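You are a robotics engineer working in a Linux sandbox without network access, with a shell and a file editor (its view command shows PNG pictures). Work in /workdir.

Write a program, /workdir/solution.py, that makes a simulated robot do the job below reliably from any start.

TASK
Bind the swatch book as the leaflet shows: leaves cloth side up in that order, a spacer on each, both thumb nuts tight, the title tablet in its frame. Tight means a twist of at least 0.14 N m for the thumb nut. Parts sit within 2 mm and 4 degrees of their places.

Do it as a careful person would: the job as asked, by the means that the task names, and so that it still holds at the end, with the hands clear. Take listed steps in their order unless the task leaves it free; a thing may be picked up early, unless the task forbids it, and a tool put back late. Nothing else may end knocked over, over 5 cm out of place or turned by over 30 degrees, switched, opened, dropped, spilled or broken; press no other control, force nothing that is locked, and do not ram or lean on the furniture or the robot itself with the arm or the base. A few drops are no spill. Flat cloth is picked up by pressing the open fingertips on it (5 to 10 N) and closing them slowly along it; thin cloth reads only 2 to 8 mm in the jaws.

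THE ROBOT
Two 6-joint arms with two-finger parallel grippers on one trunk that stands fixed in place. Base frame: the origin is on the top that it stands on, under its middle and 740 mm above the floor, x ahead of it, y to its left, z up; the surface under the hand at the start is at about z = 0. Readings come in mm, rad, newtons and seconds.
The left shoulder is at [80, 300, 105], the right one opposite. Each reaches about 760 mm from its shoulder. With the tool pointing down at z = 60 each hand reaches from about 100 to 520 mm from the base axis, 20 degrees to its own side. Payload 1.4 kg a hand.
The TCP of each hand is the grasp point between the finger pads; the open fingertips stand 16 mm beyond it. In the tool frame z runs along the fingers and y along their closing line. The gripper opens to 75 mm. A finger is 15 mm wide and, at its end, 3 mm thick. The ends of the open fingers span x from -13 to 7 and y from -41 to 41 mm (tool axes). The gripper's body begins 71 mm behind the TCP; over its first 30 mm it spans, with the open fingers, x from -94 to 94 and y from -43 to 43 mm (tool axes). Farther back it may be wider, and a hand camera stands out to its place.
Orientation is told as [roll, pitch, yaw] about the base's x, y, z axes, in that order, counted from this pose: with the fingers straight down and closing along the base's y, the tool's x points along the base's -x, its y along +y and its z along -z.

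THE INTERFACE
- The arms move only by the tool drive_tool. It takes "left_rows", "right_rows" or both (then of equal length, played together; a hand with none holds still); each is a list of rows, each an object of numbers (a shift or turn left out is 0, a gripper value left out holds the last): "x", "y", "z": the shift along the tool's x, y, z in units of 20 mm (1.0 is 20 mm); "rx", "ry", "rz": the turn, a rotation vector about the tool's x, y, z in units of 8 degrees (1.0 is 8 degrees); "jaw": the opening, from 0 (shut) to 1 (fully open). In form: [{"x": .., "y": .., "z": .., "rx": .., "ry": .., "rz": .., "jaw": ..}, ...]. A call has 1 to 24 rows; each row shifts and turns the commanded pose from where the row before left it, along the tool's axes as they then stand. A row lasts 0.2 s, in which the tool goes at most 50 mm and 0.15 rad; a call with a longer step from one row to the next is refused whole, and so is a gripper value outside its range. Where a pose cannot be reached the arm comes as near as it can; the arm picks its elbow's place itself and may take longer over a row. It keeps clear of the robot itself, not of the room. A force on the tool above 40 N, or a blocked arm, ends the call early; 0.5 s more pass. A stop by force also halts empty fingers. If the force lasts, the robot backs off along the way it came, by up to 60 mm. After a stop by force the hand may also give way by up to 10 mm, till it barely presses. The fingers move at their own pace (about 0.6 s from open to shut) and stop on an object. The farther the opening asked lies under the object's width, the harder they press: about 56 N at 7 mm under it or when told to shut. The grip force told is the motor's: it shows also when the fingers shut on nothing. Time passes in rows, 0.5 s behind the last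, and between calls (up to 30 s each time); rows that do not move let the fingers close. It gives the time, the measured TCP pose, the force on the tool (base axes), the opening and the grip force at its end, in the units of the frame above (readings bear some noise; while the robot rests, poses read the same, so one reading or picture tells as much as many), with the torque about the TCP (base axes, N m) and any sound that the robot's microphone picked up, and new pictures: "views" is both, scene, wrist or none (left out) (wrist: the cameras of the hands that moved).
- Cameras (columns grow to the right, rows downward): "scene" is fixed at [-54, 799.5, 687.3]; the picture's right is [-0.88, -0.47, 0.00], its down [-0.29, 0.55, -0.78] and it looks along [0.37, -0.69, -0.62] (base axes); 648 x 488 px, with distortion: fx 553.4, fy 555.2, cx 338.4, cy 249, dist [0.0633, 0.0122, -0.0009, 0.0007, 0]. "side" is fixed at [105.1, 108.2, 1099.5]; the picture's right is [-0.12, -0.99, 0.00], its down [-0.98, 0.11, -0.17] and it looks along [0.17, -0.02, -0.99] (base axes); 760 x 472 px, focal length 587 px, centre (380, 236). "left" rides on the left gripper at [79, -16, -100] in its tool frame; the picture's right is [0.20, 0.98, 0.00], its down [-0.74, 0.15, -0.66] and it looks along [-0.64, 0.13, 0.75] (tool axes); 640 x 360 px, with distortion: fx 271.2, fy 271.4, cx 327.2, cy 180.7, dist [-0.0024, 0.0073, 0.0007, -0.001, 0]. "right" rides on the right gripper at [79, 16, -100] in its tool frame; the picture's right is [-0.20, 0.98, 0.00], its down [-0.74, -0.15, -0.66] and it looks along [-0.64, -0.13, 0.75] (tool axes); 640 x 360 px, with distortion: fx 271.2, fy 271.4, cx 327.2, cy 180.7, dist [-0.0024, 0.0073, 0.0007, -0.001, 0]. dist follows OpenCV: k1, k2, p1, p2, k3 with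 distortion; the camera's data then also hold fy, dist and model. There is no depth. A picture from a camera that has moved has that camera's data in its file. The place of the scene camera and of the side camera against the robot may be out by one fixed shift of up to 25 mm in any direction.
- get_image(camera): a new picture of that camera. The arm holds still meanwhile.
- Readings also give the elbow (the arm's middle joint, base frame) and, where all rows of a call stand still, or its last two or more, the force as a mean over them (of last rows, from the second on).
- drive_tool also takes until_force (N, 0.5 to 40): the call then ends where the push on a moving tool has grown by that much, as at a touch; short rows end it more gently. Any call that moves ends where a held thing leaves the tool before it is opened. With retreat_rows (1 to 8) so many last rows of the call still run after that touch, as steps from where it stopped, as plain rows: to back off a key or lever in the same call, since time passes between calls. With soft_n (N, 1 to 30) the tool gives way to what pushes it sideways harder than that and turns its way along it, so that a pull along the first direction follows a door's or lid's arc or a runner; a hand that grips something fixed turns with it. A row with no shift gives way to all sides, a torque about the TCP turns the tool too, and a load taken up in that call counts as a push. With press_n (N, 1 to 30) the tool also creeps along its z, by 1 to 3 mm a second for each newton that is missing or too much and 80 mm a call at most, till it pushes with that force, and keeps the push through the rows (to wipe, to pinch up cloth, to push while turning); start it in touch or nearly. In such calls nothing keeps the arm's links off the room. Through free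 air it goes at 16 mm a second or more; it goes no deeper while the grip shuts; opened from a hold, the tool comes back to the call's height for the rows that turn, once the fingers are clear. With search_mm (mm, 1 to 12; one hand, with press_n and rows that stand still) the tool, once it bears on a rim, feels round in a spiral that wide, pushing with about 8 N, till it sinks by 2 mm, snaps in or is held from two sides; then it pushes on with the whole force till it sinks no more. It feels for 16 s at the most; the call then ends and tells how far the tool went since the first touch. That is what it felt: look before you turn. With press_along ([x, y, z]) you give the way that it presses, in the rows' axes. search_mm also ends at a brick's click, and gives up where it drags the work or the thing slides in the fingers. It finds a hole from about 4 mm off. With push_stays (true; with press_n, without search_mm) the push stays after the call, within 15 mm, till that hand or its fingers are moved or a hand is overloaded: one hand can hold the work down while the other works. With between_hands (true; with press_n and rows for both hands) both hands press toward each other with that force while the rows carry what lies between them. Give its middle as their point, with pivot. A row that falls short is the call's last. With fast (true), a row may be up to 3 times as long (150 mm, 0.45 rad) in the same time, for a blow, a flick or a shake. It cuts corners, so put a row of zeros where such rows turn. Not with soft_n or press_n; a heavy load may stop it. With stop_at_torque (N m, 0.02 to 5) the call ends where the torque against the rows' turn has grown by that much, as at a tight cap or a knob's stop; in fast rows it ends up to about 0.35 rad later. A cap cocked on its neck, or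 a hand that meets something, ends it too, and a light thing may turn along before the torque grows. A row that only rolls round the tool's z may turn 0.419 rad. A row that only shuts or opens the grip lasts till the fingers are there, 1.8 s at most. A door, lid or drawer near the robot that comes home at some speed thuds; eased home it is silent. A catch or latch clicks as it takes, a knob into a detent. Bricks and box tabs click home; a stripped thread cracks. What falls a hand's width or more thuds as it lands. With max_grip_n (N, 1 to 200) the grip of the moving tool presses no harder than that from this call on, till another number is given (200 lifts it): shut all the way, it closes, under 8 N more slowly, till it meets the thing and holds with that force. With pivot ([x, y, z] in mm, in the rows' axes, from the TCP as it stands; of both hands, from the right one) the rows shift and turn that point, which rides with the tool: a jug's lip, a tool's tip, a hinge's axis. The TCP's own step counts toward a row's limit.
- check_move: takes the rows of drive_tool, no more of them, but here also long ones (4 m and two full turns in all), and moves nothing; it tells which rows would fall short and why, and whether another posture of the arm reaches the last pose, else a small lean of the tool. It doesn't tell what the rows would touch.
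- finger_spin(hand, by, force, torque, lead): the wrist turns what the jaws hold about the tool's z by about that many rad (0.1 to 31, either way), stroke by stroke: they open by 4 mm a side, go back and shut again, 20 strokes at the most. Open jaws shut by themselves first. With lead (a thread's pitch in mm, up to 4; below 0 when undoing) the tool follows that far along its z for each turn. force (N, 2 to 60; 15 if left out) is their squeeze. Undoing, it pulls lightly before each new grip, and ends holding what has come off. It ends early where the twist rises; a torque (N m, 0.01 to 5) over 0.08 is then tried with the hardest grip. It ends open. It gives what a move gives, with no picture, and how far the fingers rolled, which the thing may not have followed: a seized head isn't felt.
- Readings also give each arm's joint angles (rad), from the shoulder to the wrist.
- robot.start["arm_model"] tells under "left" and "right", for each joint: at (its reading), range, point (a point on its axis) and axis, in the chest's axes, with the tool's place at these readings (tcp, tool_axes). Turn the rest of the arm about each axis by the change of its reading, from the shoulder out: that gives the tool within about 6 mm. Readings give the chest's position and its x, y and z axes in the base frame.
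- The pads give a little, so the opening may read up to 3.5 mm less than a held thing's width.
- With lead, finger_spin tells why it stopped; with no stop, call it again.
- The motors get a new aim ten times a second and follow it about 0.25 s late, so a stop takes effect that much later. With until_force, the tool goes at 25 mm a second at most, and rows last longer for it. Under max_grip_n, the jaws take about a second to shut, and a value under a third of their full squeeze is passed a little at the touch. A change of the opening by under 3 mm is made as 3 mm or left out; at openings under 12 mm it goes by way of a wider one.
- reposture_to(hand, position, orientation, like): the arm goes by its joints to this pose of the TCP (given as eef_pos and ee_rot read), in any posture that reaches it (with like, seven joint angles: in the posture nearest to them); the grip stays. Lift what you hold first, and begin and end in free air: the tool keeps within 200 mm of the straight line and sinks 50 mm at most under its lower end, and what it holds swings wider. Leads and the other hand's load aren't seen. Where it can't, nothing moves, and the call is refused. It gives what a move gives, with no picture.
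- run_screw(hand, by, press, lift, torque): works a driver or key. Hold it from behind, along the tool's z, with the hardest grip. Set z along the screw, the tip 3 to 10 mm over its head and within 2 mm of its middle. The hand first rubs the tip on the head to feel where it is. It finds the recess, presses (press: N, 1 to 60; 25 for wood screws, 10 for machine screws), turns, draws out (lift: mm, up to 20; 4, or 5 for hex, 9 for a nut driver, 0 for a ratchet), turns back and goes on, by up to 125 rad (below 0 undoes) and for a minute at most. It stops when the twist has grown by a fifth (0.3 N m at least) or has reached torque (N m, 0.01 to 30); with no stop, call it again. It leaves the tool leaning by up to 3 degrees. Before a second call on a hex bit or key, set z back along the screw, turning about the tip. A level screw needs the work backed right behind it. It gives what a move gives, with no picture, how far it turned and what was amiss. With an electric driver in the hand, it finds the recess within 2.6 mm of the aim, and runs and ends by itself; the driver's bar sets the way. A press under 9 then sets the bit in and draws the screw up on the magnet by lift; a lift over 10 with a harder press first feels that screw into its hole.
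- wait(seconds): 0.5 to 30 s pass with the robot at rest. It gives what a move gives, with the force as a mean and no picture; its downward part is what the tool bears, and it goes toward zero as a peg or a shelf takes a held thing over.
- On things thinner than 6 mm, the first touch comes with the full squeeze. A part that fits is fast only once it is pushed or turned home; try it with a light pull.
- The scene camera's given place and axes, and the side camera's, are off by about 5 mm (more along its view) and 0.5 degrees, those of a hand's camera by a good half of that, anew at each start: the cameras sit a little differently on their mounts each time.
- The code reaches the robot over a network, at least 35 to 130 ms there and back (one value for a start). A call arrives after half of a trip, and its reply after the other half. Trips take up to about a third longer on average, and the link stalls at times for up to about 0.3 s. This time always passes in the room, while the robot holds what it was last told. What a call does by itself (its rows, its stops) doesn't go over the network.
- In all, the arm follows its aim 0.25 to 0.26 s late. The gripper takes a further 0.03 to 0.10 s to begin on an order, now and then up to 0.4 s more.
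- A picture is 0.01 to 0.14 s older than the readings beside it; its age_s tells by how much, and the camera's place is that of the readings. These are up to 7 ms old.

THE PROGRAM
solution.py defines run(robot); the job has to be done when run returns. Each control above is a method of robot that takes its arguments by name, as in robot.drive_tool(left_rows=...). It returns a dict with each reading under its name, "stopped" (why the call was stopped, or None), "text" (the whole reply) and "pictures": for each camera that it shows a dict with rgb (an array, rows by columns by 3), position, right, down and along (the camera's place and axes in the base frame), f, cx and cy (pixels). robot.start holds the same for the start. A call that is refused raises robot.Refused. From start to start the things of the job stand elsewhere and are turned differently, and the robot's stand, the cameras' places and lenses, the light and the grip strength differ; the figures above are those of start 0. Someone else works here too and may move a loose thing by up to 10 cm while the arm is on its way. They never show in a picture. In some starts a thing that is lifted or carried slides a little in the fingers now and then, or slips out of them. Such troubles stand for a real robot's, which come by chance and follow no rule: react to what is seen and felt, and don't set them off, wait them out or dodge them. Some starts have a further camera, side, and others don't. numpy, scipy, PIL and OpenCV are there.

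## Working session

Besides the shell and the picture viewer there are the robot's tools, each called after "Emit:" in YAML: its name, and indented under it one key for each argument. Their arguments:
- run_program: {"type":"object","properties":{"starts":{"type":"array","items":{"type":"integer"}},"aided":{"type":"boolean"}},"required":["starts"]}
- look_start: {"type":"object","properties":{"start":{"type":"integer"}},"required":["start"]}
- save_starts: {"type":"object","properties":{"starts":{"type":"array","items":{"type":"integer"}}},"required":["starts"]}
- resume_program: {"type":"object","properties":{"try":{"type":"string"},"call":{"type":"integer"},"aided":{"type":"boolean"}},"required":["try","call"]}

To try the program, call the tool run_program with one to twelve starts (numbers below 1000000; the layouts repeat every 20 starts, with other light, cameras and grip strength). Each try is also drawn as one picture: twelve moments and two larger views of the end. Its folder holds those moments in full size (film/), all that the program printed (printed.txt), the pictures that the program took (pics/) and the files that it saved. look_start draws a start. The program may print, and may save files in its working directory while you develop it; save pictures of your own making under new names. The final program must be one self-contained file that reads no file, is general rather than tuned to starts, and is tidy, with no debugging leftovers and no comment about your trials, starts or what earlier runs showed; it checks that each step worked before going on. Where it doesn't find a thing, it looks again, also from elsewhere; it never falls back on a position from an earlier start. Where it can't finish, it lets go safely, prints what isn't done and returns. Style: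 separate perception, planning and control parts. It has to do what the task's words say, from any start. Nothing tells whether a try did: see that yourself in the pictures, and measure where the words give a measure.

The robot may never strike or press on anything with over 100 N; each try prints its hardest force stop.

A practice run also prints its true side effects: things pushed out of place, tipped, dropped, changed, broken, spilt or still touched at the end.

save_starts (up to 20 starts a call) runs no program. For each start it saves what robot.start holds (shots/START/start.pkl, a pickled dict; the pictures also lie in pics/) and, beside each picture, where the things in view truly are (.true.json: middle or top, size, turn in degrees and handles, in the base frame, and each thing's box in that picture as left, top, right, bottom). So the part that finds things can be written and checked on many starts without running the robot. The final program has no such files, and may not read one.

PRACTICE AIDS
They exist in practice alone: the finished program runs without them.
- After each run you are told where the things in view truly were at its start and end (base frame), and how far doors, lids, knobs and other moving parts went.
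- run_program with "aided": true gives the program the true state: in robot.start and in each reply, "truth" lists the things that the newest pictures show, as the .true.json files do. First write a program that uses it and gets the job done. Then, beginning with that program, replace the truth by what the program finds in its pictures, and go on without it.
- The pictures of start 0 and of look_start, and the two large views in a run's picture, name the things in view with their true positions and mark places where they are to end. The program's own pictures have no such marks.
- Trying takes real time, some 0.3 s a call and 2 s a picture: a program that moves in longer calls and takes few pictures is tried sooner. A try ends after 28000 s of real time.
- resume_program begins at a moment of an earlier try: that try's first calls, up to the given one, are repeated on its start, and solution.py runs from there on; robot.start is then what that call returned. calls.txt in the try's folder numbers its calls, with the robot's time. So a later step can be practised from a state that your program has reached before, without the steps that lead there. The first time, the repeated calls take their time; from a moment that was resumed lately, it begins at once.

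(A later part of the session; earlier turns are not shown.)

```bash
cd /workdir && cat src/5_planner.py; ls runs/029_start101; cat runs/029_start101/printed.txt | head -40
```

```text
# ======================================================================================================
# Planning: views, grips, and free spots where a part is put down to be gripped anew
# ======================================================================================================

TRAVEL_HEIGHT = 70.0  # fingertips and load pass over the posts at this height
JAW_ROOM = 13.0  # how much wider than a part the jaws open
UPRIGHT = 15 * DEG

# Views over the left half of the table, mirrored for the right arm: x, y, z, yaw and lean in degrees
FIRST_VIEWS = ((290, 130, 200, -10, 14), (200, 150, 160, -10, 2), (200, 400, 160, 5, 3), (400, 250, 170, -10, 9))
FURTHER_VIEWS = ((330, 330, 160, -90, 0), (200, 220, 160, -100, 0), (380, 120, 200, -17, 25), (420, 420, 190, 10, 20),
                 (330, 400, 160, 80, 0), (200, 450, 160, 100, 0))


def tool_at_tips(point, yaw, lean):
    """The tool's pose with the lowest bit of the fingertips at a point."""
    tool = tool_pose((0, 0, 0), yaw, lean)
    lowest = min(carry(tool, (x, 0, FINGERTIP))[2] for x in (6.9, FINGER_SECTIONS[0][1]))
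    corner = carry(tool, (np.clip(15 * lean, -4, 5), 0, FINGERTIP))
    return shifted(tool, np.subtract(point, (*corner[:2], lowest)))


@functools.lru_cache(maxsize=None)
def hand_hull(opening):
    return Body("hand", hand_shape(opening) + [box((-94, 100), 43, (-125, -71), "finger")], np.eye(4))


def gap(body, others):
    """A lower bound of a body's distance from others, up to 30 mm."""
    points, least = body.points(), 30.0
    low, high = points.min(axis=0) - least, points.max(axis=0) + least
    for other in others:
        theirs = other.points()
        if np.all(theirs.max(axis=0) > low) and np.all(theirs.min(axis=0) < high):
            least = min(least, other.distance(points).min(), body.distance(theirs).min())
    return least


def lies_at(part, goal):
    """Whether a flat part lies in its place, with no corner raised."""
    place = inverse(goal) @ part.pose
    rise = (carry(place, part.skeleton) - part.skeleton)[:, 2].max()
    return length(place[:2, 3]) < 1.5 and abs(heading(place)) < 3 * DEG and abs(rise) < 2


class ClearanceMap:
    """The horizontal distance from all that stands higher than a level."""

    CELL = 2.0
    CORNER = np.array([-100.0, -800.0])

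    def __init__(self, bodies, level):
        free = np.ones((800, 450), np.uint8)
        for body in bodies:
            for solid in body.shape:
                corners = carry(body.pose, solid.corners)
                if corners[:, 2].max() > level:
                    cells = ((corners[:, :2] - self.CORNER) / self.CELL).round().astype(np.int32)
                    cv2.fillConvexPoly(free, cv2.convexHull(cells), 0)
        self.distance = cv2.distanceTransform(free, cv2.DIST_L2, 5) * self.CELL

    def at(self, points):
        cells = ((points[..., :2] - self.CORNER) / self.CELL).round().astype(int)
        cells = np.clip(cells, 0, np.array(self.distance.shape[::-1]) - 1)
        return self.distance[cells[..., 1], cells[..., 0]]


class Planner:
    """The first arm mounts the parts; the other brings what it can't reach. A grip is a part's pose in the tool's frame."""

    def __init__(self, scene, arms):
        self.scene, self.arms = scene, arms

    def can_view(self, arm, tool):
        return arm.reaches(tool) and gap(hand_hull(FULL_OPENING).at(tool), self.scene.fixtures) > 20

    def table_views(self, arm, views):
        side, tools = np.sign(arm.foot[1]), []
        for x, y, z, yaw, lean in views:
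            options = [tool_pose((x, side * y, z - drop), side * yaw * DEG, lean * DEG) for drop in (0, 20, 40, 60)]
            tools += [tool for tool in options if self.can_view(arm, tool)][:1]
        return tools

    def views_of(self, point, height, arms=None, slant=0.38):
        """Up to three views of a point from different sides, each as an arm and its pose. The line of sight slants
        against the fingers; the more it does, the nearer it passes between them."""
        views = []
        for arm in arms or sorted(self.arms, key=lambda other: length(point - other.foot)):
            for aside in (0, 55, -55, 90, -90, 28, -28):
                for lean in (0, 15, 30):
                    tool = tool_pose(UP * height, arm.bearing(point) + aside * DEG, lean * DEG)
                    eye, sight = (tool @ arm.mount)[:3, 3], tool[:3, :3] @ (-np.sin(slant), 0, np.cos(slant))
                    tool = shifted(tool, point - eye - sight * (point[2] - eye[2]) / sight[2])
                    if len(views) < 3 and self.can_view(arm, tool):
                        views.append((arm, tool))
                        break
        return sorted(views, key=lambda view: (view[0].side, -view[1][1, 3]))

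    def close_views(self, name, point):
        """Views of a part of a name at a point. A nut's stance shows best from aslant."""
        return self.views_of(point, 90, slant=0.55) if name == "nut" else self.views_of(point, 120)

    def leaflet_views(self):
        """Views of the place behind the board's middle."""
        middle = carry(self.scene.board.pose, (np.mean(BOARD_X), np.mean(BOARD_Y), 0))
        views = []
        for ahead, aside, lean in ((60, 30, 56), (30, 120, 58), (0, 60, 52)):
            for arm in self.arms:
                side = np.sign(arm.foot[1])
                tool = tool_pose(middle + (ahead, side * aside, 230), -side * aside / 350, lean * DEG)
                views += [(arm, tool)] * self.can_view(arm, tool)
        return views

    def obstacles(self, part):
        return [body for body in self.scene.bodies + self.scene.fixtures if body is not part]

    def grips(self, part, place, last):
        """Ways to take a part that lies at a place, the best first; last ones are fit for mounting it."""
        if part.kind == "nut":
            stations, heights = [0], [4.5]
            yaws, leans = range(0, 360, 30), [0] if last else [0, 20, 32]
        elif part.kind == "tablet":
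            stations, heights = [0, -10], [1.0, 3.0]
            yaws, leans = ([0], [0, 15, 25, 32]) if last else ([0, 180], [0, 15, 25, 32, -15, -30])
        else:
            heights = [-3.0, 0.0] if place[2, 3] > self.scene.floor(carry(place, part.middle)) + 5 else [0.0, 1.5]
            if part.kind == "spacer":
                stations, yaws = ([0], [0]) if last else ([0, 22, -22], [0, 180])
            else:
                stations, yaws = ([5, -12, 22], [0]) if last else ([60, 30, 90, 5, 120], [0, 180])
            leans = [0, 12, 22] if last else [0, 20, -20, 30, -30]
        return [inverse(tool_at_tips((station, 0, height), yaw * DEG, lean * DEG))
                for height in heights for lean in leans for station in stations for yaw in yaws]

    def can_hold(self, arm, part, place, grip, clearance=2.5, height=TRAVEL_HEIGHT):
        """Whether the arm gets from a height down to a part at a place with this grip, the open hand touching nothing."""
        tool = place @ inverse(grip)
        if not (arm.reaches(tool) and arm.reaches(shifted(tool, UP * max(height + 3 - place[2, 3], 25)), 0.02)):
            return False
        hand = hand_hull(part.width + JAW_ROOM).at(shifted(tool, UP * (clearance + 1.2)))
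        return gap(hand, self.obstacles(part)) > clearance

    def takes(self, part):
        """The arms and grips that can take a part up. Failing easy ones, the jaws may come down off centre, close to
        other things, or at the end of the arm's reach."""
        for asides, clearance, height in (((0,), 2.5, TRAVEL_HEIGHT), ((0, 4, -4), 0.7, 35)):
            grips = [shifted(grip, (0, aside, 0)) for aside in asides for grip in self.grips(part, part.pose, last=False)]
            takes = [(arm, grip) for grip in grips for arm in self.arms
                     if self.can_hold(arm, part, part.pose, grip, clearance, height)]
            if takes:
                break
        return takes

    def spots(self, part, room, stance=np.eye(4)):
        """Places on the board with room around the part, those between the arms first."""
        book, feet = self.scene.board.pose, np.array([arm.foot for arm in self.arms])
        step = 18.0 if part.kind == "nut" else 6.0
        grid = carry(book, list(itertools.product(np.arange(BOARD_X[0] + 20, BOARD_X[1] - 20, max(step, 12.0)),
                                                  np.arange(BOARD_Y[0] + 20, BOARD_Y[1] - 20, step), [BOARD_TOP])))
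        reach = length(grid[:, None] - feet)
        grid = grid[np.argsort(reach.max(axis=1))][:np.sum(reach[:, 0] < 520)]
        free = ClearanceMap(self.obstacles(part), BOARD_TOP + 1)
        points = carry(stance, part.skeleton)
        stance = shifted(stance, -np.r_[carry(stance, part.middle)[:2], points[:, 2].min()])
        turns = [flat(yaw=heading(book) + yaw * DEG) @ stance
                 for yaw in sorted(range(-180, 180, 30 if part.kind == "nut" else 10), key=abs)]
        for position in grid[free.at(grid) > part.width / 2 + room]:
            for turned in turns:
                place = shifted(turned, position)
                if free.at(carry(place, part.skeleton)).min() > room:
                    yield place

    def release_place(self, part, spot, grip):
        """Where a part is let go over a spot, so that the fingertips stay above what it will lie on."""
        tips = carry(spot @ inverse(grip), [(x, 0, FINGERTIP) for x in (6.9, FINGER_SECTIONS[0][1])])
        return shifted(spot, UP * max(0.0, carry(spot, part.skeleton)[:, 2].min() - tips[:, 2].min()))

    def can_leave(self, arm, part, spot, grip):
        return self.can_hold(arm, part, self.release_place(part, spot, grip), grip, 3)

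    def refuge(self, arm):
        """A spot where an arm can leave its load: lying level if it can be, or else as the upright hand holds it."""
        part = arm.load
        level = pose(part.pose[:3, :3]) if part.kind == "nut" else np.eye(4)
        for room, stance in ((10, level), (10, pose(FINGERS_DOWN @ arm.grip[:3, :3])), (4, level)):
            for spot in itertools.islice(self.spots(part, room, stance), 2000):
                if self.can_leave(arm, part, spot, arm.grip):
                    return spot
        raise Trouble(f"there is no free spot for the {part.name}")

    def tips_on_board(self, part, place, grip):
        tips = [(0, side * (part.width + JAW_ROOM) / 2, FINGERTIP) for side in (1, -1)]
        return self.scene.over_board(carry(place @ inverse(grip), tips), inset=3).all()

    def next_carry(self, part, goal):
        """The arm and grip for the next carry, and where to put the part down: None if it can go to its goal."""
        if part.kind == "nut" and tilt(part.pose) > UPRIGHT:
            return self.next_turn(part)
        mounter = self.arms[0]

        def fit_for_goal(place):
            return [grip for grip in self.grips(part, place, last=True) if self.goal_for(part, goal, grip) is not None]

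        for grip in fit_for_goal(part.pose):
            if self.can_hold(mounter, part, part.pose, grip):
                return mounter, grip, None
        takes = self.takes(part)
        last_grips = fit_for_goal(flat(*self.scene.board.position[:2], BOARD_TOP))

        def suits_mounter(spot):
            return any(self.tips_on_board(part, spot, grip) and self.can_hold(mounter, part, spot, grip, 5)
                       for grip in last_grips)

        for room in (14, 7) if takes else ():
            spots = itertools.islice(filter(suits_mounter, self.spots(part, room)), 60)
            options = [(rank + 2000 * (1 + grip[2, 2]), arm, grip, spot)  # a leaning grip tilts the load on its way
                       for rank, spot in enumerate(spots) for arm, grip in takes]
            for _, arm, grip, spot in sorted(options, key=lambda option: option[0]):
                if self.can_leave(arm, part, spot, grip):
                    return arm, grip, spot
        for arm, grip in takes:  # at least nearer, to be turned or handed over from there
            for spot in itertools.islice(self.spots(part, 10), 300):
                if length(spot[:3, 3] - part.position) > 30 and self.can_leave(arm, part, spot, grip):
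                    return arm, grip, spot
        raise Lost(part, "offers no grip within reach")

    def next_turn(self, nut):
        """A carry that leaves a toppled nut as upright as can be: the hand takes it leaning one way and lets it go
        leaning the other."""
        head, axis = carry(nut.pose, UP * NUT_HEAD), nut.pose[:3, 2]
        tips = head - UP * min(7.5, head[2] - nut.points()[:, 2].min() - 1)
        yaws = np.arange(0, 360, 30) * DEG if axis[2] < -0.9 else np.arctan2(axis[1], axis[0]) + np.array([0, np.pi])
        leans, options = np.array([0, 15, -15, 26, -26, 33, -33, 38, -38]) * DEG, []
        for yaw, lean in itertools.product(yaws, leans):
            grip = inverse(tool_at_tips(tips, yaw, lean)) @ nut.pose
            for arm in self.arms:
                if self.can_hold(arm, nut, nut.pose, grip):
                    stances = [(tool_pose((0, 0, 0), 0, last) @ grip, last) for last in leans]
                    options += [(max(tilt(stance), UPRIGHT) + 0.1 * (abs(lean) + abs(last)), arm, grip, stance)
                                for stance, last in stances]
        for _, arm, grip, stance in sorted(options, key=lambda option: option[0])[:40]:
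            for spot in itertools.islice(self.spots(nut, 25, stance), 480):
                if self.scene.over_board(spot[:3, 3], inset=35) and self.can_leave(arm, nut, spot, grip):
                    return arm, grip, spot
        raise Lost(nut, "has toppled and offers no grip within reach")

    def goal_for(self, part, goal, grip, margin=0.06):
        """The goal, for a nut turned to suit the wrist, if the mounting arm reaches it with this grip; or None."""
        arm = self.arms[0]
        if part.kind == "nut":
            goal = flat(*goal[:3, 3], arm.bearing(goal[:3, 3]) - tool_yaw(inverse(grip)))
        place = self.release_place(part, goal, grip)
        tool = place @ inverse(grip)
        over = shifted(tool, UP * (TRAVEL_HEIGHT + 3 - place[2, 3]))
        return goal if arm.reaches(tool, margin) and arm.reaches(over, margin - 0.04) else None

    def straddle(self, place, yaw):
        """An arm and its pose with the fingertips just over the tablet at a place, turned by a yaw against it."""
        for lean in (0, 12, 24):
            for arm in sorted(self.arms, key=lambda other: length(place[:3, 3] - other.foot)):
                for turn in (yaw, yaw + np.pi):
                    tool = place @ tool_at_tips(UP * (TABLET[2] + 1.5), turn, lean * DEG)
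                    if arm.reaches(tool, 0.15) and arm.reaches(shifted(tool, UP * 30)):
                        return arm, tool
        raise Trouble("the frame is out of reach")
calls.txt
data.pkl
film
film.png
log.txt
pics
printed.txt
solution.py
state_0054.pkl
state_0075.pkl
Not done: _press() missing 1 required positional argument: 'depth'. Still to be fitted: red leaf, yellow leaf,
Traceback (most recent call last):
TypeError: _press() missing 1 required positional argument: 'depth'
END 108 t 232.5 cpu 86
```

```bash
cd /workdir && cat src/0_geometry.py src/1_shapes.py
```

```text
"""Binds the swatch book: leaves and spacers in the leaflet's order, front cover, thumb nuts, title tablet.

Perception fits edge models of the parts to the pictures of the hand cameras; every fit also tells where the
camera truly is, which calibrates the arms. Planning chooses grips, views and hand-over spots. Control moves
the arms and checks each step. Lengths are in mm and angles in rad; poses are 4 x 4 matrices.
"""
import copy
import functools
import itertools

import cv2
import numpy as np
from scipy.ndimage import binary_closing, binary_dilation, binary_fill_holes, binary_opening, gaussian_filter1d
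from scipy.spatial import ConvexHull
from scipy.spatial.transform import Rotation


class Trouble(Exception):
    """A step did not work."""


class Lost(Trouble):
    """A part is not where it was thought to be."""

    def __init__(self, part, why):
        super().__init__(f"the {part.name} {why}")
        part.lose()


# ======================================================================================================
# Geometry
# ======================================================================================================

DEG = np.pi / 180
UP = np.array([0.0, 0.0, 1.0])
FINGERS_DOWN = np.diag([-1.0, 1.0, -1.0])


def pose(rotation=np.eye(3), position=(0, 0, 0)):
    matrix = np.eye(4)
    matrix[:3, :3], matrix[:3, 3] = rotation, position
    return matrix


def turn(vector):
    return cv2.Rodrigues(np.array(vector, float))[0]


def turn_vector(rotation):
    return Rotation.from_matrix(rotation).as_rotvec()


def flat(x=0.0, y=0.0, z=0.0, yaw=0.0):
    """The pose of something that lies level."""
    return pose(turn(UP * yaw), (x, y, z))


def tool_pose(position, yaw, lean=0.0):
    """Fingers down, the camera looking along yaw; lean swings the fingertips that way."""
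    return pose(turn(UP * yaw) @ turn([0, -lean, 0]) @ FINGERS_DOWN, position)


def inverse(frame):
    return pose(frame[:3, :3].T, -frame[:3, :3].T @ frame[:3, 3])


def carry(frame, points):
    return np.asarray(points, float) @ frame[:3, :3].T + frame[:3, 3]


def shifted(frame, shift):
    return pose(frame[:3, :3], frame[:3, 3] + shift)


def nudged(frame, twist):
    """The frame shifted by twist[:3] and turned about its own origin by twist[3:], both in outer axes."""
    return pose(turn(twist[3:]) @ frame[:3, :3], frame[:3, 3] + twist[:3])


def twist_between(start, end):
    return np.r_[end[:3, 3] - start[:3, 3], turn_vector(end[:3, :3] @ start[:3, :3].T)]


def heading(frame):
    return np.arctan2(frame[1, 0], frame[0, 0])


def tool_yaw(tool):
    return np.arctan2(-tool[0, 1], tool[1, 1])


def tilt(frame):
    return np.arccos(np.clip(frame[2, 2], -1, 1))


def wrapped(angle):
    return (angle + np.pi) % (2 * np.pi) - np.pi


def length(vectors):
    return np.linalg.norm(vectors, axis=-1)


def unit(vectors):
    return vectors / np.maximum(length(vectors), 1e-9)[..., None]


def spread(frame, shifts, degrees):
    """The covariance, in outer axes, of a twist with these deviations along the frame's own axes."""
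    axes = np.kron(np.eye(2), frame[:3, :3])
    return axes @ np.diag(np.r_[shifts, np.multiply(degrees, DEG)] ** 2) @ axes.T


# ======================================================================================================
# Perception: what the things look like
# ======================================================================================================

# Typical RGB values of upward faces; only their ratios are used.
COLOURS = {
    "table": (113, 114, 107), "board": (120, 102, 73), "block": (88, 66, 42), "card": (205, 196, 161),
    "lining": (178, 159, 118), "spacer": (114, 108, 94), "cover": (38, 34, 26), "spine": (49, 47, 43),
    "brass": (98, 68, 14), "hole": (28, 23, 16), "finger": (24, 22, 20), "paper": (200, 194, 176),
    "red": (104, 43, 39), "yellow": (167, 129, 48), "green": (54, 78, 48), "blue": (75, 93, 131),
    "purple": (97, 66, 101),
}
CLOTHS = ("red", "yellow", "green", "blue", "purple")

BOARD_TOP = 6.0
RISER_TOP = 14.0
BOARD_X, BOARD_Y = (-393.0, 507.0), (-124.9, 204.9)  # in the book's frame
POSTS = (-24.0, 24.0)  # along the book, whose origin lies midway between them
BACK_COVER_TOP, POST_TOP = 4.3, 44.0  # over the back cover's underside
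FRAME_MIDDLE = 100.7
FRAME_FLOOR, FRAME_RIM = 4.2, 7.2  # over the front cover's underside
TABLET = (64.0, 22.0, 5.0)  # its length, width and height
NUT_HEAD = 9.3  # the height of its middle
FINGERTIP = 16.0  # beyond the TCP
FULL_OPENING = 75.0


def ring(x, y, z, radius, count=16):
    angles = np.arange(count) * 2 * np.pi / count
    return np.c_[x + radius * np.cos(angles), y + radius * np.sin(angles), np.full(count, z)]


def closed(points):
    return np.stack([points, np.roll(points, -1, axis=0)], axis=1)


class Solid:
    """A convex piece of one colour. It hides what is behind it and, if sharp, offers its edges."""

    def __init__(self, corners, colour, sharp=True):
        self.corners, self.colour, self.sharp = np.array(corners, float), colour, sharp
        self.planes = np.unique(ConvexHull(self.corners).equations.round(6), axis=0)
        on_plane = np.abs(self.corners @ self.planes[:, :3].T + self.planes[:, 3]) < 1e-3
        pairs = [pair for pair in itertools.combinations(range(len(self.corners)), 2)
                 if (on_plane[pair[0]] & on_plane[pair[1]]).sum() == 2]
        self.segments = self.corners[np.array(pairs)]

    def edges(self, eye):
        return self.segments

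    def skeleton(self):
        """Points along the edges, at most 8 mm apart."""
        points = [np.linspace(start, end, int(length(end - start) / 8) + 2) for start, end in self.segments]
        return np.unique(np.vstack(points).round(3), axis=0)


class Cylinder(Solid):
    """Stands upright at x. Two radii make it a cone."""

    def __init__(self, x, radius, heights, colour):
        self.x, self.ends = x, list(zip(heights, np.broadcast_to(radius, 2)))
        self.rims = [ring(x, 0, z, radius, max(24, int(5 * radius))) for z, radius in self.ends]
        super().__init__(np.vstack([ring(x, 0, z, radius, 24) for z, radius in self.ends]), colour)

    def edges(self, eye):
        towards = eye[:2] - (self.x, 0)
        aside = np.arccos(min(1.0, self.ends[0][1] / length(towards)))
        angles = np.arctan2(towards[1], towards[0]) + np.array([aside, -aside])
        flanks = [[(self.x + radius * np.cos(a), radius * np.sin(a), z) for z, radius in self.ends] for a in angles]
        return np.vstack([flanks] + [closed(rim) for rim in self.rims])

    def skeleton(self):
        count = int((self.ends[1][0] - self.ends[0][0]) / 8) + 2
        return np.vstack([ring(self.x, 0, z, radius, 12) for z, radius in np.linspace(*self.ends, count)])


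def box(xs, ys, zs, colour, sharp=True):
    """A half width may stand for ys."""
    ys = (-ys, ys) if np.isscalar(ys) else ys
    return Solid(list(itertools.product(xs, ys, zs)), colour, sharp)


def holes(top):
    return [Cylinder(x, 3.45, (top - 0.1, top + 0.02), "hole") for x in POSTS]


def board_shape():
    shape = [box(BOARD_X, BOARD_Y, (0, BOARD_TOP), "board")]
    shape += [box(xs, ys, (BOARD_TOP, 9.5), "block")
              for xs in ((-23, 17.2), (97.1, 137)) for ys in ((28.7, 40.6), (-40.6, -28.7))]
    return shape + [box(xs, 20, (BOARD_TOP, 9.5), "block") for xs in ((-50.6, -38.7), (156.8, 168.6))]


def back_cover_shape():
    return [box((-37.9, 155.9), 27.85, (0, 4.3), "cover"), box((-34.2, 152.3), 25.15, (4.3, 4.4), "lining"),
            *[Cylinder(x, 2.9, (4.3, POST_TOP - 1), "brass") for x in POSTS]]


def leaf_shape(cloth):
    return [box((-38, 152), 27, (0, 2.5), "card"), box((53.3, 150.6), 25.5, (2.5, 5.5), cloth), *holes(2.5)]


def spacer_shape():
    return [box((-38, 38), 26.9, (0, 3), "spacer"), *holes(3)]


def front_cover_shape():
    bars = [((-34.6, 34.6), (11.6, 13.6)), ((-34.6, 34.6), (-13.6, -11.6)), ((-34.6, -32.6), 11.6),
            ((32.6, 34.6), 11.6)]
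    return [box((-37.9, 38.5), 27.85, (0, 4.2), "spine"), box((38.5, 155.9), 27.85, (0, 4.2), "cover"),
            box((-35.6, 35.6), 14, (4.2, 5), "brass"), *holes(5),
            *[box(np.add(xs, FRAME_MIDDLE), ys, (FRAME_FLOOR, FRAME_RIM), "brass") for xs, ys in bars]]


def tablet_shape():
    return [box((-TABLET[0] / 2, TABLET[0] / 2), TABLET[1] / 2, (0, TABLET[2]), "card")]


def nut_shape():
    sections = ((6.5, (0, 5.3)), ((8.1, 10.8), (5.3, 6.8)), (10.8, (6.8, 12.3)), ((10.8, 6.0), (12.3, 14)))
    return [Cylinder(0, radius, heights, "brass") for radius, heights in sections]


def riser_shape(kind):
    """The two bars on which a flat part is laid out, in that part's frame."""
    stations, half_width = {"spacer": ((-12, 12), 10), "tablet": ((-15, 15), 10)}.get(kind, ((0, 114.5), 18))
    return [box((x - 3, x + 3), half_width, (BOARD_TOP - RISER_TOP, -0.5), "block") for x in stations]


def leaflet_shape():
    """The origin lies at the middle of its foot; x points into the sheet, and z up along it."""
    return [box((0, 4), 210, (0, 297), "paper")]


# Sections of the finger on the tool's +y side with the jaws shut, from its tip up: z, then the x of its back
# and the y of its pad and of its outside. Its front, which faces the camera, lies at x = 6.9.
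FINGER_SECTIONS = ((16.0, -5.2, -0.1, 2.7), (-10.4, -28.1, 0.7, 7.45), (-45.3, -59.4, 3.3, 21.85))


def hand_shape(opening):
    shape = [box((-20, 12), 42, (-90, -63), "finger", sharp=False)]
    for side in (1, -1):
        sections = [(np.array([(6.9, pad, z), (6.9, outside, z), (back, pad, z), (back, pad + 2.8, z)])
                     + (0, opening / 2, 0)) * (1, side, 1) for z, back, pad, outside in FINGER_SECTIONS]
        shape += [Solid(np.vstack(sections[k:k + 2]), "finger") for k in (0, 1)]
        shape.append(box((-60, 7), side * (opening / 2 + np.array([3, 24])), (-72, -45.3), "finger", sharp=False))
    return shape


class Body:
    """A rigid thing. slack holds how far it may be from its pose: mm along, and degrees about, its own axes."""

    def __init__(self, name, shape, place, slack=None):
        self.name, self.shape, self.pose, self.slack = name, shape, place, slack
        self.held = False
        self.skeleton = np.vstack([solid.skeleton() for solid in shape])
        self.size = np.ptp(self.skeleton, axis=0).max()
        self.middle = (self.skeleton.min(axis=0) + self.skeleton.max(axis=0)) / 2

    @property
    def position(self):
        return self.pose[:3, 3]

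    @property
    def centre(self):
        return carry(self.pose, self.middle)

    def points(self):
        return carry(self.pose, self.skeleton)

    def distance(self, points):
        """A lower bound of each point's distance from the body; negative inside."""
        local = carry(inverse(self.pose), points)
        return np.min([(local @ solid.planes[:, :3].T + solid.planes[:, 3]).max(axis=-1) for solid in self.shape], axis=0)

    def at(self, place):
        """A copy at another place."""
        other = copy.copy(self)
        other.pose = place
        return other


class Part(Body):
    """A loose part. Its origin lies on its underside: between its holes, or else at its middle."""

    RESTING = ((1.0, 1.0, 0.15), (0.15, 0.15, 0.5))
    #        kind: how wide it is across the fingers, and how much it adds to the pile at the posts
    SIZES = {"leaf": (54, 2.4), "spacer": (54, 3.0), "front cover": (56, 5.0), "tablet": (22, 0), "nut": (22, 0)}

    def __init__(self, kind, cloth=None):
        shapes = {"leaf": lambda: leaf_shape(cloth), "spacer": spacer_shape, "front cover": front_cover_shape,
                  "tablet": tablet_shape, "nut": nut_shape}
        super().__init__(f"{cloth} leaf" if cloth else kind, shapes[kind](), np.eye(4), self.RESTING)
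        self.kind = kind
        self.width, self.thickness = self.SIZES[kind]
        self.found = self.fitted = False
        self.gone = False  # it went missing from its pose, and has not been looked for yet
        self.support = self.slide = 0.0  # of its latest measurement

    def lose(self):
        self.found, self.gone = False, True
```

```bash
cd /workdir && cat src/3a_scene.py src/3b_finder.py
```

```text
# ======================================================================================================
# Perception: the scene
# ======================================================================================================

SEEN = 0.5  # the share of a body's edges that has to show
CLOSE, FAR = 270.0, 480.0  # distances from the camera
SLID = 2.8  # a nut that is this far from its place in the fingers has slid
LEVEL_AXES = np.eye(3)[:2]

# Slacks
NEAR = ((3.0, 3.0, 0.05), (0.05, 0.05, 2.5))
ASKEW = ((4.0, 4.0, 4.0), (6.0, 4.0, 3.5))
GRIPPED = ((0.6, 0.4, 0.6), (0.6, 0.5, 0.5))
SLIPPED = ((4.0, 1.0, 3.0), (3.0, 7.0, 2.0))


@functools.lru_cache(maxsize=None)
def hand_model(opening):
    return Body("hand", hand_shape(opening), np.eye(4))


class Scene:
    """What is known of the things on the table. The binding board anchors it."""

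    def __init__(self):
        self.board = self.back_cover = self.leaflet = None
        self.parts = [Part("leaf", cloth) for cloth in CLOTHS]
        self.parts += [Part(kind) for kind in ["front cover"] + ["spacer"] * len(CLOTHS) + ["tablet", "nut", "nut"]]
        self.fixtures = [Body("trunk", [Cylinder(0, 60, (0, 300), "finger")], np.eye(4))]
        self.entered = set()

    def anchor(self, book):
        self.board = Body("board", board_shape(), book)
        self.back_cover = Body("back cover", back_cover_shape(), shifted(book, UP * BOARD_TOP),
                               ((0.3, 0.3, 0.05), (0.05, 0.05, 0.15)))
        for part in self.parts:
            part.pose = book

    @property
    def bodies(self):
        return [self.board, self.back_cover] + [part for part in self.parts if part.found]

    def enter(self, part, place):
        """Notes where a part lies, and the riser under it if it is first seen on one."""
        if part.kind in ("spacer", "tablet") and place[:3, 0] @ part.pose[:3, 0] < 0:  # both its ends look alike
            place = place @ flat(yaw=np.pi)
        part.pose, part.found, part.gone = place, True, False
        if part not in self.entered and abs(place[2, 3] - RISER_TOP) < 1 and self.level_under(part, place) == BOARD_TOP:
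            self.fixtures.append(Body("riser", riser_shape(part.kind), place))
        self.entered.add(part)

    def over_board(self, points, inset=0.0):
        x, y, _ = np.moveaxis(carry(inverse(self.board.pose), points), -1, 0)
        return (np.minimum(x - BOARD_X[0], BOARD_X[1] - x) > inset) & (np.minimum(y - BOARD_Y[0], BOARD_Y[1] - y) > inset)

    def floor(self, point):
        return BOARD_TOP * self.over_board(point)

    def level_under(self, part, place):
        """The height of the highest other thing under a part's middle."""
        others = [body for body in self.bodies if body is not part and not body.held]
        foot = carry(place, part.middle) * (1, 1, 0)
        way = cast_rays(others, foot + UP * 1000, foot[None])[0][0]
        return round(max(0.0, 1000 * (1 - way)), 1)

    def glance(self, arm):
        """A picture with the camera's place as the arm knows it, and the covariance of that."""
        data = arm.snapshot()
        camera, covariance = arm.calibration.expect(arm.joints, arm.mount)
        picture = Picture(data, camera)
        picture.cover(hand_model(round(arm.opening)).at(camera @ inverse(arm.mount)), 3)
        return picture, covariance

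    def look(self, arm):
        """Takes a picture, fixes the camera's place from it, measures what the arm holds and notes what has gone."""
        picture, covariance = self.glance(arm)
        guessed = picture.pose
        if arm.load:
            arm.load.pose = guessed @ inverse(arm.mount) @ arm.grip
            self.measure_load(picture, arm.load, arm.pose[:3, 2])
            arm.grip = arm.mount @ inverse(guessed) @ arm.load.pose
        poses = {body: body.pose for body in self.bodies if not body.held}
        fit = Fit([picture], covariance, list(poses), self.bodies)
        fit.search_camera(list(poses))
        if np.trace(covariance[3:, 3:]) > DEG ** 2:
            fit.search_camera(list(poses), 0.3)
        fit.refine()
        for body, place in poses.items():
            body.pose = place
        if sum(fit.count[body] * (fit.support[body] - 0.45) for body in poses) > 0:
            arm.calibration.learn(arm.joints, arm.mount, picture.pose, fit.covariance)
            for part in self.parts:
                if part in poses and not part.fitted and fit.count[part] > 25 and fit.support[part] < 0.2 \
                        and picture.shows_well(part, 380):
                    part.lose()
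        else:
            picture.pose = guessed
        if arm.load:
            arm.load.pose = picture.pose @ inverse(arm.mount) @ arm.grip
        picture.fit = fit
        return picture

    def try_pose(self, pictures, body, place, slack):
        """Fits one body from a guess; gives the share of its edges that then show, and its pose."""
        trial = body.at(place)
        trial.slack = slack
        fit = Fit(pictures, np.eye(6) * 1e-10, [trial], [other for other in self.bodies if other is not body] + [trial])
        fit.search_body(trial)
        fit.refine()
        return fit.support[trial] * min(1.0, fit.count[trial] / 25), trial.pose

    def silhouette(self, picture, nut):
        others = [body for body in self.bodies if body.shape is not nut.shape and length(body.centre - nut.centre) < 200]
        return Silhouette(picture, nut.centre, others)

    def trace(self, pictures, nut, axes):
        """Shifts a nut along some axes till it covers the brass in the pictures; gives how well, and its pose."""
        for _ in range(5):
            silhouettes = [self.silhouette(picture, nut) for picture in pictures]
            slopes = np.vstack([silhouette.project(nut.centre + axes).T for silhouette in silhouettes])
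            misses = np.concatenate([silhouette.miss(nut) for silhouette in silhouettes])
            nut = nut.at(shifted(nut.pose, np.linalg.lstsq(slopes, misses, rcond=None)[0] @ axes))
        overlap = np.mean([silhouette.overlap(nut) for silhouette in silhouettes])
        return (1.5 * overlap - 0.5) * (np.abs(misses).mean() < 1.5), nut.pose

    def measure_nut(self, picture, nut, downward):
        """A held nut's distance from the camera hardly shows. A small offset is taken to lie across the line of
        sight, a large one to be a slide down the fingers."""
        sight = unit(nut.centre - picture.eye)
        nut.support, place = self.trace([picture], nut, unit(downward - sight * (downward @ sight))[None])
        nut.slide = length(place[:3, 3] - nut.position) * (nut.support > SEEN)
        if nut.slide > SLID:
            nut.pose = self.trace([picture], nut, downward[None])[1]
        elif nut.support > 0.87:
            nut.pose = place

    def measure_load(self, picture, load, downward):
        if load.kind == "nut":
            return self.measure_nut(picture, load, downward)
        firm, slipped = (self.try_pose([picture], load, load.pose, slack) for slack in (GRIPPED, SLIPPED))
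        load.support, place = slipped if slipped[0] > firm[0] + 0.1 else firm
        if load.support > SEEN:
            load.pose = place

    def measure(self, pictures, body, slack=NEAR):
        """Updates a body's pose if it shows near it."""
        body.support, place = self.trace(pictures, body, LEVEL_AXES) if body.name == "nut" else (0.0, None)
        if body.support <= SEEN:
            body.support, place = self.try_pose(pictures, body, body.pose, slack)
        if body.support > SEEN:
            body.pose = place
        return body.support > SEEN


# ======================================================================================================
# Perception: finding things, and reading the leaflet
# ======================================================================================================

ROUGH = ((4.0, 4.0, 0.05), (0.05, 0.05, 3.5))
NUT_STANCES = np.array([0, 52, 90, 180]) * DEG  # the tilts at which a nut comes to rest
LEAFLET_LEAN = 30 * DEG
LEAFLET_CLOTHS = ((88, 219), (-45, 220), (-178, 221), (88, 133), (-45, 133))  # of each leaf that a panel adds


def tone(rgb):
    return np.log(np.add(rgb, 8.0)) @ OPPONENT.T


def likeness(tones, colour):
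    """How well tones fit a colour, from 0 to 1. Brightness and saturation may differ more than hue."""
    hue = (tone(colour) - tone(COLOURS["paper"]))[1:]
    along = unit(hue + 1e-6)
    error = tones - tone(colour)
    parts = (error[..., 0] / 0.45, error[..., 1:] @ along / (0.07 + 0.25 * length(hue)),
             error[..., 1:] @ (-along[1], along[0]) / (0.06 + 0.08 * length(hue)))
    return np.exp(-0.5 * sum(part ** 2 for part in parts))


def template(body):
    """Points on a body's outline seen from above, and points inside it by colour, all counted from its middle."""
    corners = (body.skeleton - body.middle)[:, :2]
    hull = corners[ConvexHull(corners).vertices]
    hull = np.vstack([hull, hull[:1]])
    way = np.r_[0, np.cumsum(length(np.diff(hull, axis=0)))]
    outline = np.transpose([np.interp(np.linspace(0, way[-1], 28, endpoint=False), way, axis) for axis in hull.T])
    inside = np.vstack([outline * (0.9, 0.7), outline * (0.8, 0.2)])
    colours = cast_rays([body.at(np.eye(4))], body.middle + UP * 5000, np.c_[inside, np.zeros(56)] + body.middle)[1]
    kinds, index, counts = np.unique(colours, axis=0, return_inverse=True, return_counts=True)
    return outline, [(tuple(kinds[k]), inside[index.ravel() == k]) for k in np.flatnonzero(counts >= 6)]


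def slid(part, place, eye, level):
    """A part's place moved along the line of sight to a level."""
    sight = carry(place, part.middle) - eye
    return shifted(place, sight * (level - place[2, 3]) / sight[2])


class PlanView:
    """A picture redrawn as seen from above, with its colours balanced on the board."""

    CELL, CELLS, LEVEL = 2.5, 340, 13.0

    def __init__(self, picture, over_board):
        steps = (np.arange(self.CELLS) - self.CELLS / 2) * self.CELL
        self.points = np.stack(np.meshgrid(steps + picture.eye[0], steps + picture.eye[1], self.LEVEL, indexing="ij"),
                               axis=-1)[:, :, 0]
        pixels = picture.project(self.points)
        self.shown = picture.shows(pixels) & (length(self.points - picture.eye) < 500)
        self.tones = tone(picture.colours(pixels))
        board = self.shown & (over_board(self.points) if over_board else True)
        for _ in range(8):
            weights = likeness(self.tones[board], COLOURS["board"])
            self.tones -= weights @ (self.tones[board] - tone(COLOURS["board"])) / (weights.sum() + 20)
        self.best_likeness = np.max([likeness(self.tones, colour) for colour in COLOURS.values()], axis=0) + 0.02
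        slopes = np.gradient(cv2.GaussianBlur(self.tones * (1, 1.5, 1.5), (0, 0), 0.8), axis=(0, 1))
        self.edges = cv2.dilate(np.clip(length(np.dstack(slopes)) / 0.07 - 0.4, 0, 1), np.ones((3, 3)))

    def mean(self, values, cells, offsets):
        """The mean of a map over points around each of some cells; 0 where too few of them show."""
        rows, columns = np.moveaxis(np.clip(cells[:, None] + (offsets / self.CELL).round().astype(int),
                                            0, self.CELLS - 1), -1, 0)
        shown = self.shown[rows, columns]
        return (values[rows, columns] * shown).sum(axis=1) / np.maximum(shown.sum(axis=1), 0.7 * len(offsets))

    def candidates(self, body, count=5):
        """Scores, middles and yaws of places where a body may lie."""
        outline, areas = template(body)
        maps = [likeness(self.tones, colour) ** 2 / self.best_likeness * self.shown for colour, _ in areas]
        reach = np.ones((int(body.size / 2 / self.CELL) | 1,) * 2)
        cells = np.argwhere(self.shown & np.all([cv2.dilate(values, reach) > 0.4 for values in maps], axis=0))
        cells = cells[cells.sum(axis=1) % 2 == 0]
        yaws = np.arange(0, 360 if len(areas) > 1 else 180 if body.size > 30 else 1, 6) * DEG
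        scores = np.zeros((len(yaws), len(cells)))
        for score, yaw in zip(scores, yaws):
            turned, alive = turn(UP * yaw)[:2, :2].T, np.arange(len(cells))
            score[:] = 1
            for values, (_, inside) in zip(maps, areas):
                score[alive] *= self.mean(values, cells[alive], inside @ turned) ** (1 / len(areas))
                alive = np.flatnonzero(score > 0.2)
            score[score <= 0.2] = 0
            score[alive] *= self.mean(self.edges, cells[alive], outline @ turned) ** 2
            if len(areas) == 1 and body.name != "spacer":  # a spacer has the table's colour
                score[alive] *= (1 - self.mean(maps[0], cells[alive], (outline + 9 * unit(outline)) @ turned)) ** 2
        found, best = [], scores.max(axis=0)
        while len(found) < count and len(best) and best.max() > 0.2:
            k = best.argmax()
            found.append((best[k], self.points[tuple(cells[k])], yaws[scores[:, k].argmax()]))
            best[length(cells - cells[k]) * self.CELL < min(body.size * 0.8, 35)] = 0
        return found


class Finder:
    """Finds the board, the parts and the leaflet in pictures and enters them in the scene."""

    def __init__(self, scene):
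        self.scene = scene

    def find_book(self, arm):
        """Ties an arm to the scene if the back cover shows in its place on the board. The first arm anchors it."""
        picture, _ = self.scene.glance(arm)
        cover, fits = Body("back cover", back_cover_shape(), np.eye(4)), []
        for _, middle, yaw in PlanView(picture, None).candidates(cover, 2):
            orbit = np.eye(6)  # the camera is mostly off by a turn about what it shows
            orbit[:3, 3:] = np.cross(picture.eye - middle, np.eye(3))
            covariance = orbit @ spread(np.eye(4), (6, 6, 10), (3, 3, 3)) @ orbit.T
            for book in (flat(*middle[:2], 0, yaw + half) @ flat(-cover.middle[0]) for half in (0, np.pi)):
                bodies = [Body("board", board_shape(), book), cover.at(shifted(book, UP * BOARD_TOP))]
                fits.append(Fit([copy.copy(picture)], covariance, bodies))
                for scale in (1.0, 0.5, 0.2):
                    fits[-1].search_camera(bodies, scale)
                fits[-1].refine()
        fit = max(fits, key=lambda trial: min(trial.support.values()), default=None)
        if fit is None or min(fit.support.values()) < 0.65:
            return False
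        book, seen = fit.bodies[0].pose, fit.picture.pose
        if not self.scene.board:
            self.scene.anchor(flat(*picture.eye[:2], 0, twist_between(seen, picture.pose)[5]) @ flat(*-seen[:2, 3]) @ book)
        arm.calibration.learn(arm.joints, arm.mount, self.scene.board.pose @ inverse(book) @ seen, 4 * fit.covariance)
        self.fits=fits
        return True

    def find_parts(self, pictures):
        """Enters the missing parts that show in two or more pictures; nuts, and parts that lie on others, only from
        close ones. Gives the points where such pictures are lacking, the likeliest first."""
        missing, hints = [part for part in self.scene.parts if not part.found], []
        for picture in pictures if missing else ():
            picture.plan = picture.plan or PlanView(picture, self.scene.over_board)
        for name in dict.fromkeys(part.name for part in missing):
            alike = [part for part in missing if part.name == name]
            candidates = [(score, self.covers(picture, middle), picture, middle, yaw) for picture in pictures
                          for score, middle, yaw in picture.plan.candidates(alike[0])]
            candidates.sort(key=lambda candidate: 0.4 * candidate[1] - candidate[0])
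            for score, overlaps, picture, middle, yaw in candidates[:len(pictures) * len(alike) + 4]:
                if not alike or self.is_known(picture, alike[0], middle) or self.is_printed(picture, middle):
                    continue
                support, place = self.first_fit(picture, alike[0], middle, yaw)
                trial = alike[0].at(place)
                views = [view for view in pictures if view.shows_well(trial, CLOSE if overlaps or name == "nut" else FAR)]
                if support > 0.3 and len(views) < 2:
                    hints.append((score * support * (0.5 if overlaps else 1), name, trial.centre))
                elif support > 0.3:
                    place = self.locate(views, trial, 0.65 if overlaps else 0.55)
                    if place is not None:
                        self.scene.enter(alike.pop(0), place)
        lacking = {part.name for part in missing if not part.found}
        return [hint for hint in sorted(hints, key=lambda hint: -hint[0]) if hint[1] in lacking]

    def covers(self, picture, point):
        """Whether a known thing, the board aside, shows at a point."""
        return bool(np.isfinite(cast_rays(self.scene.bodies[1:], picture.eye, point[None])[0][0]))

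    def is_printed(self, picture, point):
        """Whether a point lies behind the leaflet, which shows pictures of the parts."""
        return cast_rays([self.scene.leaflet], picture.eye, point[None])[0][0] < 1.03

    def find_again(self, pictures, part):
        """Enters a part that has gone if it lies where it was, or right under there."""
        fallen = flat(*part.position[:2], self.scene.level_under(part, part.pose), heading(part.pose))
        for guess in (part.pose, fallen) if pictures and part.kind != "nut" else ():
            support, place = self.scene.try_pose(pictures, part, guess, NEAR)
            if support > 0.75:
                return self.scene.enter(part, place)

    def is_known(self, picture, part, point):
        """Whether a point lies in line with a found part of the same name."""
        sight = unit(point - picture.eye)
        return any(length(np.cross(other.centre - picture.eye, sight)) < 0.6 * part.width
                   for other in self.scene.parts if other.found and other.name == part.name)

    def first_fit(self, picture, part, point, yaw):
        """Fits a part where the line of sight to a point meets what is known."""
        way = min(cast_rays(self.scene.bodies, picture.eye, point[None])[0][0], picture.eye[2] / (picture.eye - point)[2])
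        level = (picture.eye + way * (point - picture.eye))[2]
        guess = flat(*point, yaw) @ flat(*-part.middle * (1, 1, 1.5))
        guess = slid(part, guess, picture.eye, level + (4 if level < RISER_TOP and part.kind != "nut" else 0))
        return self.scene.try_pose([picture], part, guess, ROUGH)

    def locate(self, views, part, needed):
        """The pose of a part if it shows near its guessed one in most views, or None."""
        sightings = [(view, *self.scene.try_pose([view], part, part.pose, ROUGH)) for view in views]
        sightings = sorted(sightings, key=lambda sighting: -sighting[1])[:max(2, len(views) * 3 // 4)]
        self.note = [round(s[1], 2) for s in sightings], len(views)
        if sightings[-1][1] < 0.3:
            return None
        views, supports, places = zip(*sightings)
        if part.kind == "nut":
            support, place = self.fit_stance(views, part, places)
        else:
            scatter, place = self.fit_level(views, part, places)
            support = np.mean(supports) * (scatter < 2.5)
            if support < 0.8 and all(view.shows_well(part, CLOSE) for view in views):
                askew = self.scene.try_pose(views, part, place, ASKEW)
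                support, place = askew if askew[0] > support + 0.12 else (support, place)
        self.note += (round(support, 2), round(tilt(place) / DEG))
        sunken = min(body.distance(part.at(place).points()).min() for body in self.scene.bodies)
        return place if support > needed and sunken > -2.5 else None

    def fit_level(self, views, part, places):
        """Lays a flat part on the level on which the views agree best; gives their scatter and its pose."""
        levels = {self.scene.level_under(part, part.pose), self.scene.floor(part.centre)}
        trials = []
        for level in levels | ({RISER_TOP} if self.scene.over_board(part.centre) else set()):
            laid = np.array([slid(part, place, view.eye, level) for view, place in zip(views, places)])
            middle = np.median(laid[:, :3, 3], axis=0)
            scatter = np.median(length(laid[:, :3, 3] - middle)) - 0.4 * (level == RISER_TOP)
            trials.append((scatter, flat(*middle, heading(laid.mean(axis=0)))))
        return min(trials, key=lambda trial: trial[0])

    def fit_stance(self, views, nut, places):
        """Stands a nut in the way that fits its silhouettes best; gives how well, and its pose."""
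        level, trials = self.scene.level_under(nut, nut.pose), []
        silhouettes = [self.scene.silhouette(view, nut.at(place)) for view, place in zip(views, places)]
        for angle in NUT_STANCES:
            for yaw in np.arange(0, 360, 10 if 0 < angle < np.pi else 360) * DEG:
                turned = flat(yaw=yaw) @ pose(turn((0, angle, 0)))
                head = carry(turned, UP * NUT_HEAD)
                height = level + head[2] - carry(turned, nut.skeleton)[:, 2].min()
                feet = [slid(nut, place, view.eye, height - NUT_HEAD)[:3, 3] for view, place in zip(views, places)]
                trial = nut.at(shifted(turned, np.mean(feet, axis=0) + UP * NUT_HEAD - head))
                score = np.mean([silhouette.overlap(trial) for silhouette in silhouettes]) + 0.025 * (angle == 0)
                if angle == np.pi:
                    score += 0.4 * (np.mean([silhouette.is_dark_at(trial.position) for silhouette in silhouettes]) - 0.5)
                trials.append((score, trial))
        return self.scene.trace(views, max(trials, key=lambda trial: trial[0])[1], LEVEL_AXES)

    def read_leaflet(self, picture):
        """The cloths in the leaflet's order, or None. The leaflet leans along one of the board's long sides."""
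        book = self.scene.board.pose
        side = np.sign(book[:3, 1] @ picture.pose[:3, 2])
        foot = book @ flat(np.mean(BOARD_X), BOARD_Y[int(side > 0)], BOARD_TOP, side * np.pi / 2)
        places = np.array([foot @ flat(back, 0, 0, yaw * DEG) @ pose(turn((0, LEAFLET_LEAN, 0))) @ flat(0, aside, up)
                           for back in range(-5, 50, 9) for yaw in (-4, 0, 4)
                           for aside in range(-120, 121, 4) for up in (-6, -3, 0, 3, 6)])
        samples = np.array([[(0, y + dy, z + dz) for dy, dz in ((-9, -2), (0, -2.5), (0, 2.5), (9, 2), (0, 20))]
                            for y, z in LEAFLET_CLOTHS]).reshape(-1, 3)
        pixels = picture.project(samples @ places[:, :3, :3].transpose(0, 2, 1) + places[:, None, :3, 3])
        tones = tone(picture.colours(pixels)).reshape(len(places), 5, 5, 3)
        hues = (tones[:, :, :4] - tones[:, :, 4:])[..., 1:]
        cloths = np.array([tone(COLOURS[cloth]) - tone(COLOURS["paper"]) for cloth in CLOTHS])[:, 1:]
        errors = length(hues[:, :, :, None] - 1.2 * cloths) / length(cloths)
        fits = np.exp(-2 * errors ** 2).mean(axis=2) * picture.shows(pixels).reshape(-1, 5, 5).all(axis=2)[..., None]
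        orders = np.array(list(itertools.permutations(range(5))))
        scores = fits[:, np.arange(5), orders].min(axis=2)
        place, order = np.unravel_index(scores.argmax(), scores.shape)
        self.leaflet_score = scores.max(), np.sort(scores.max(axis=0))[-2]
        if scores.max() < 0.35:
            return None
        self.scene.leaflet = Body("leaflet", leaflet_shape(), places[place])
        self.scene.fixtures.append(self.scene.leaflet)
        return [CLOTHS[k] for k in orders[order]]
```

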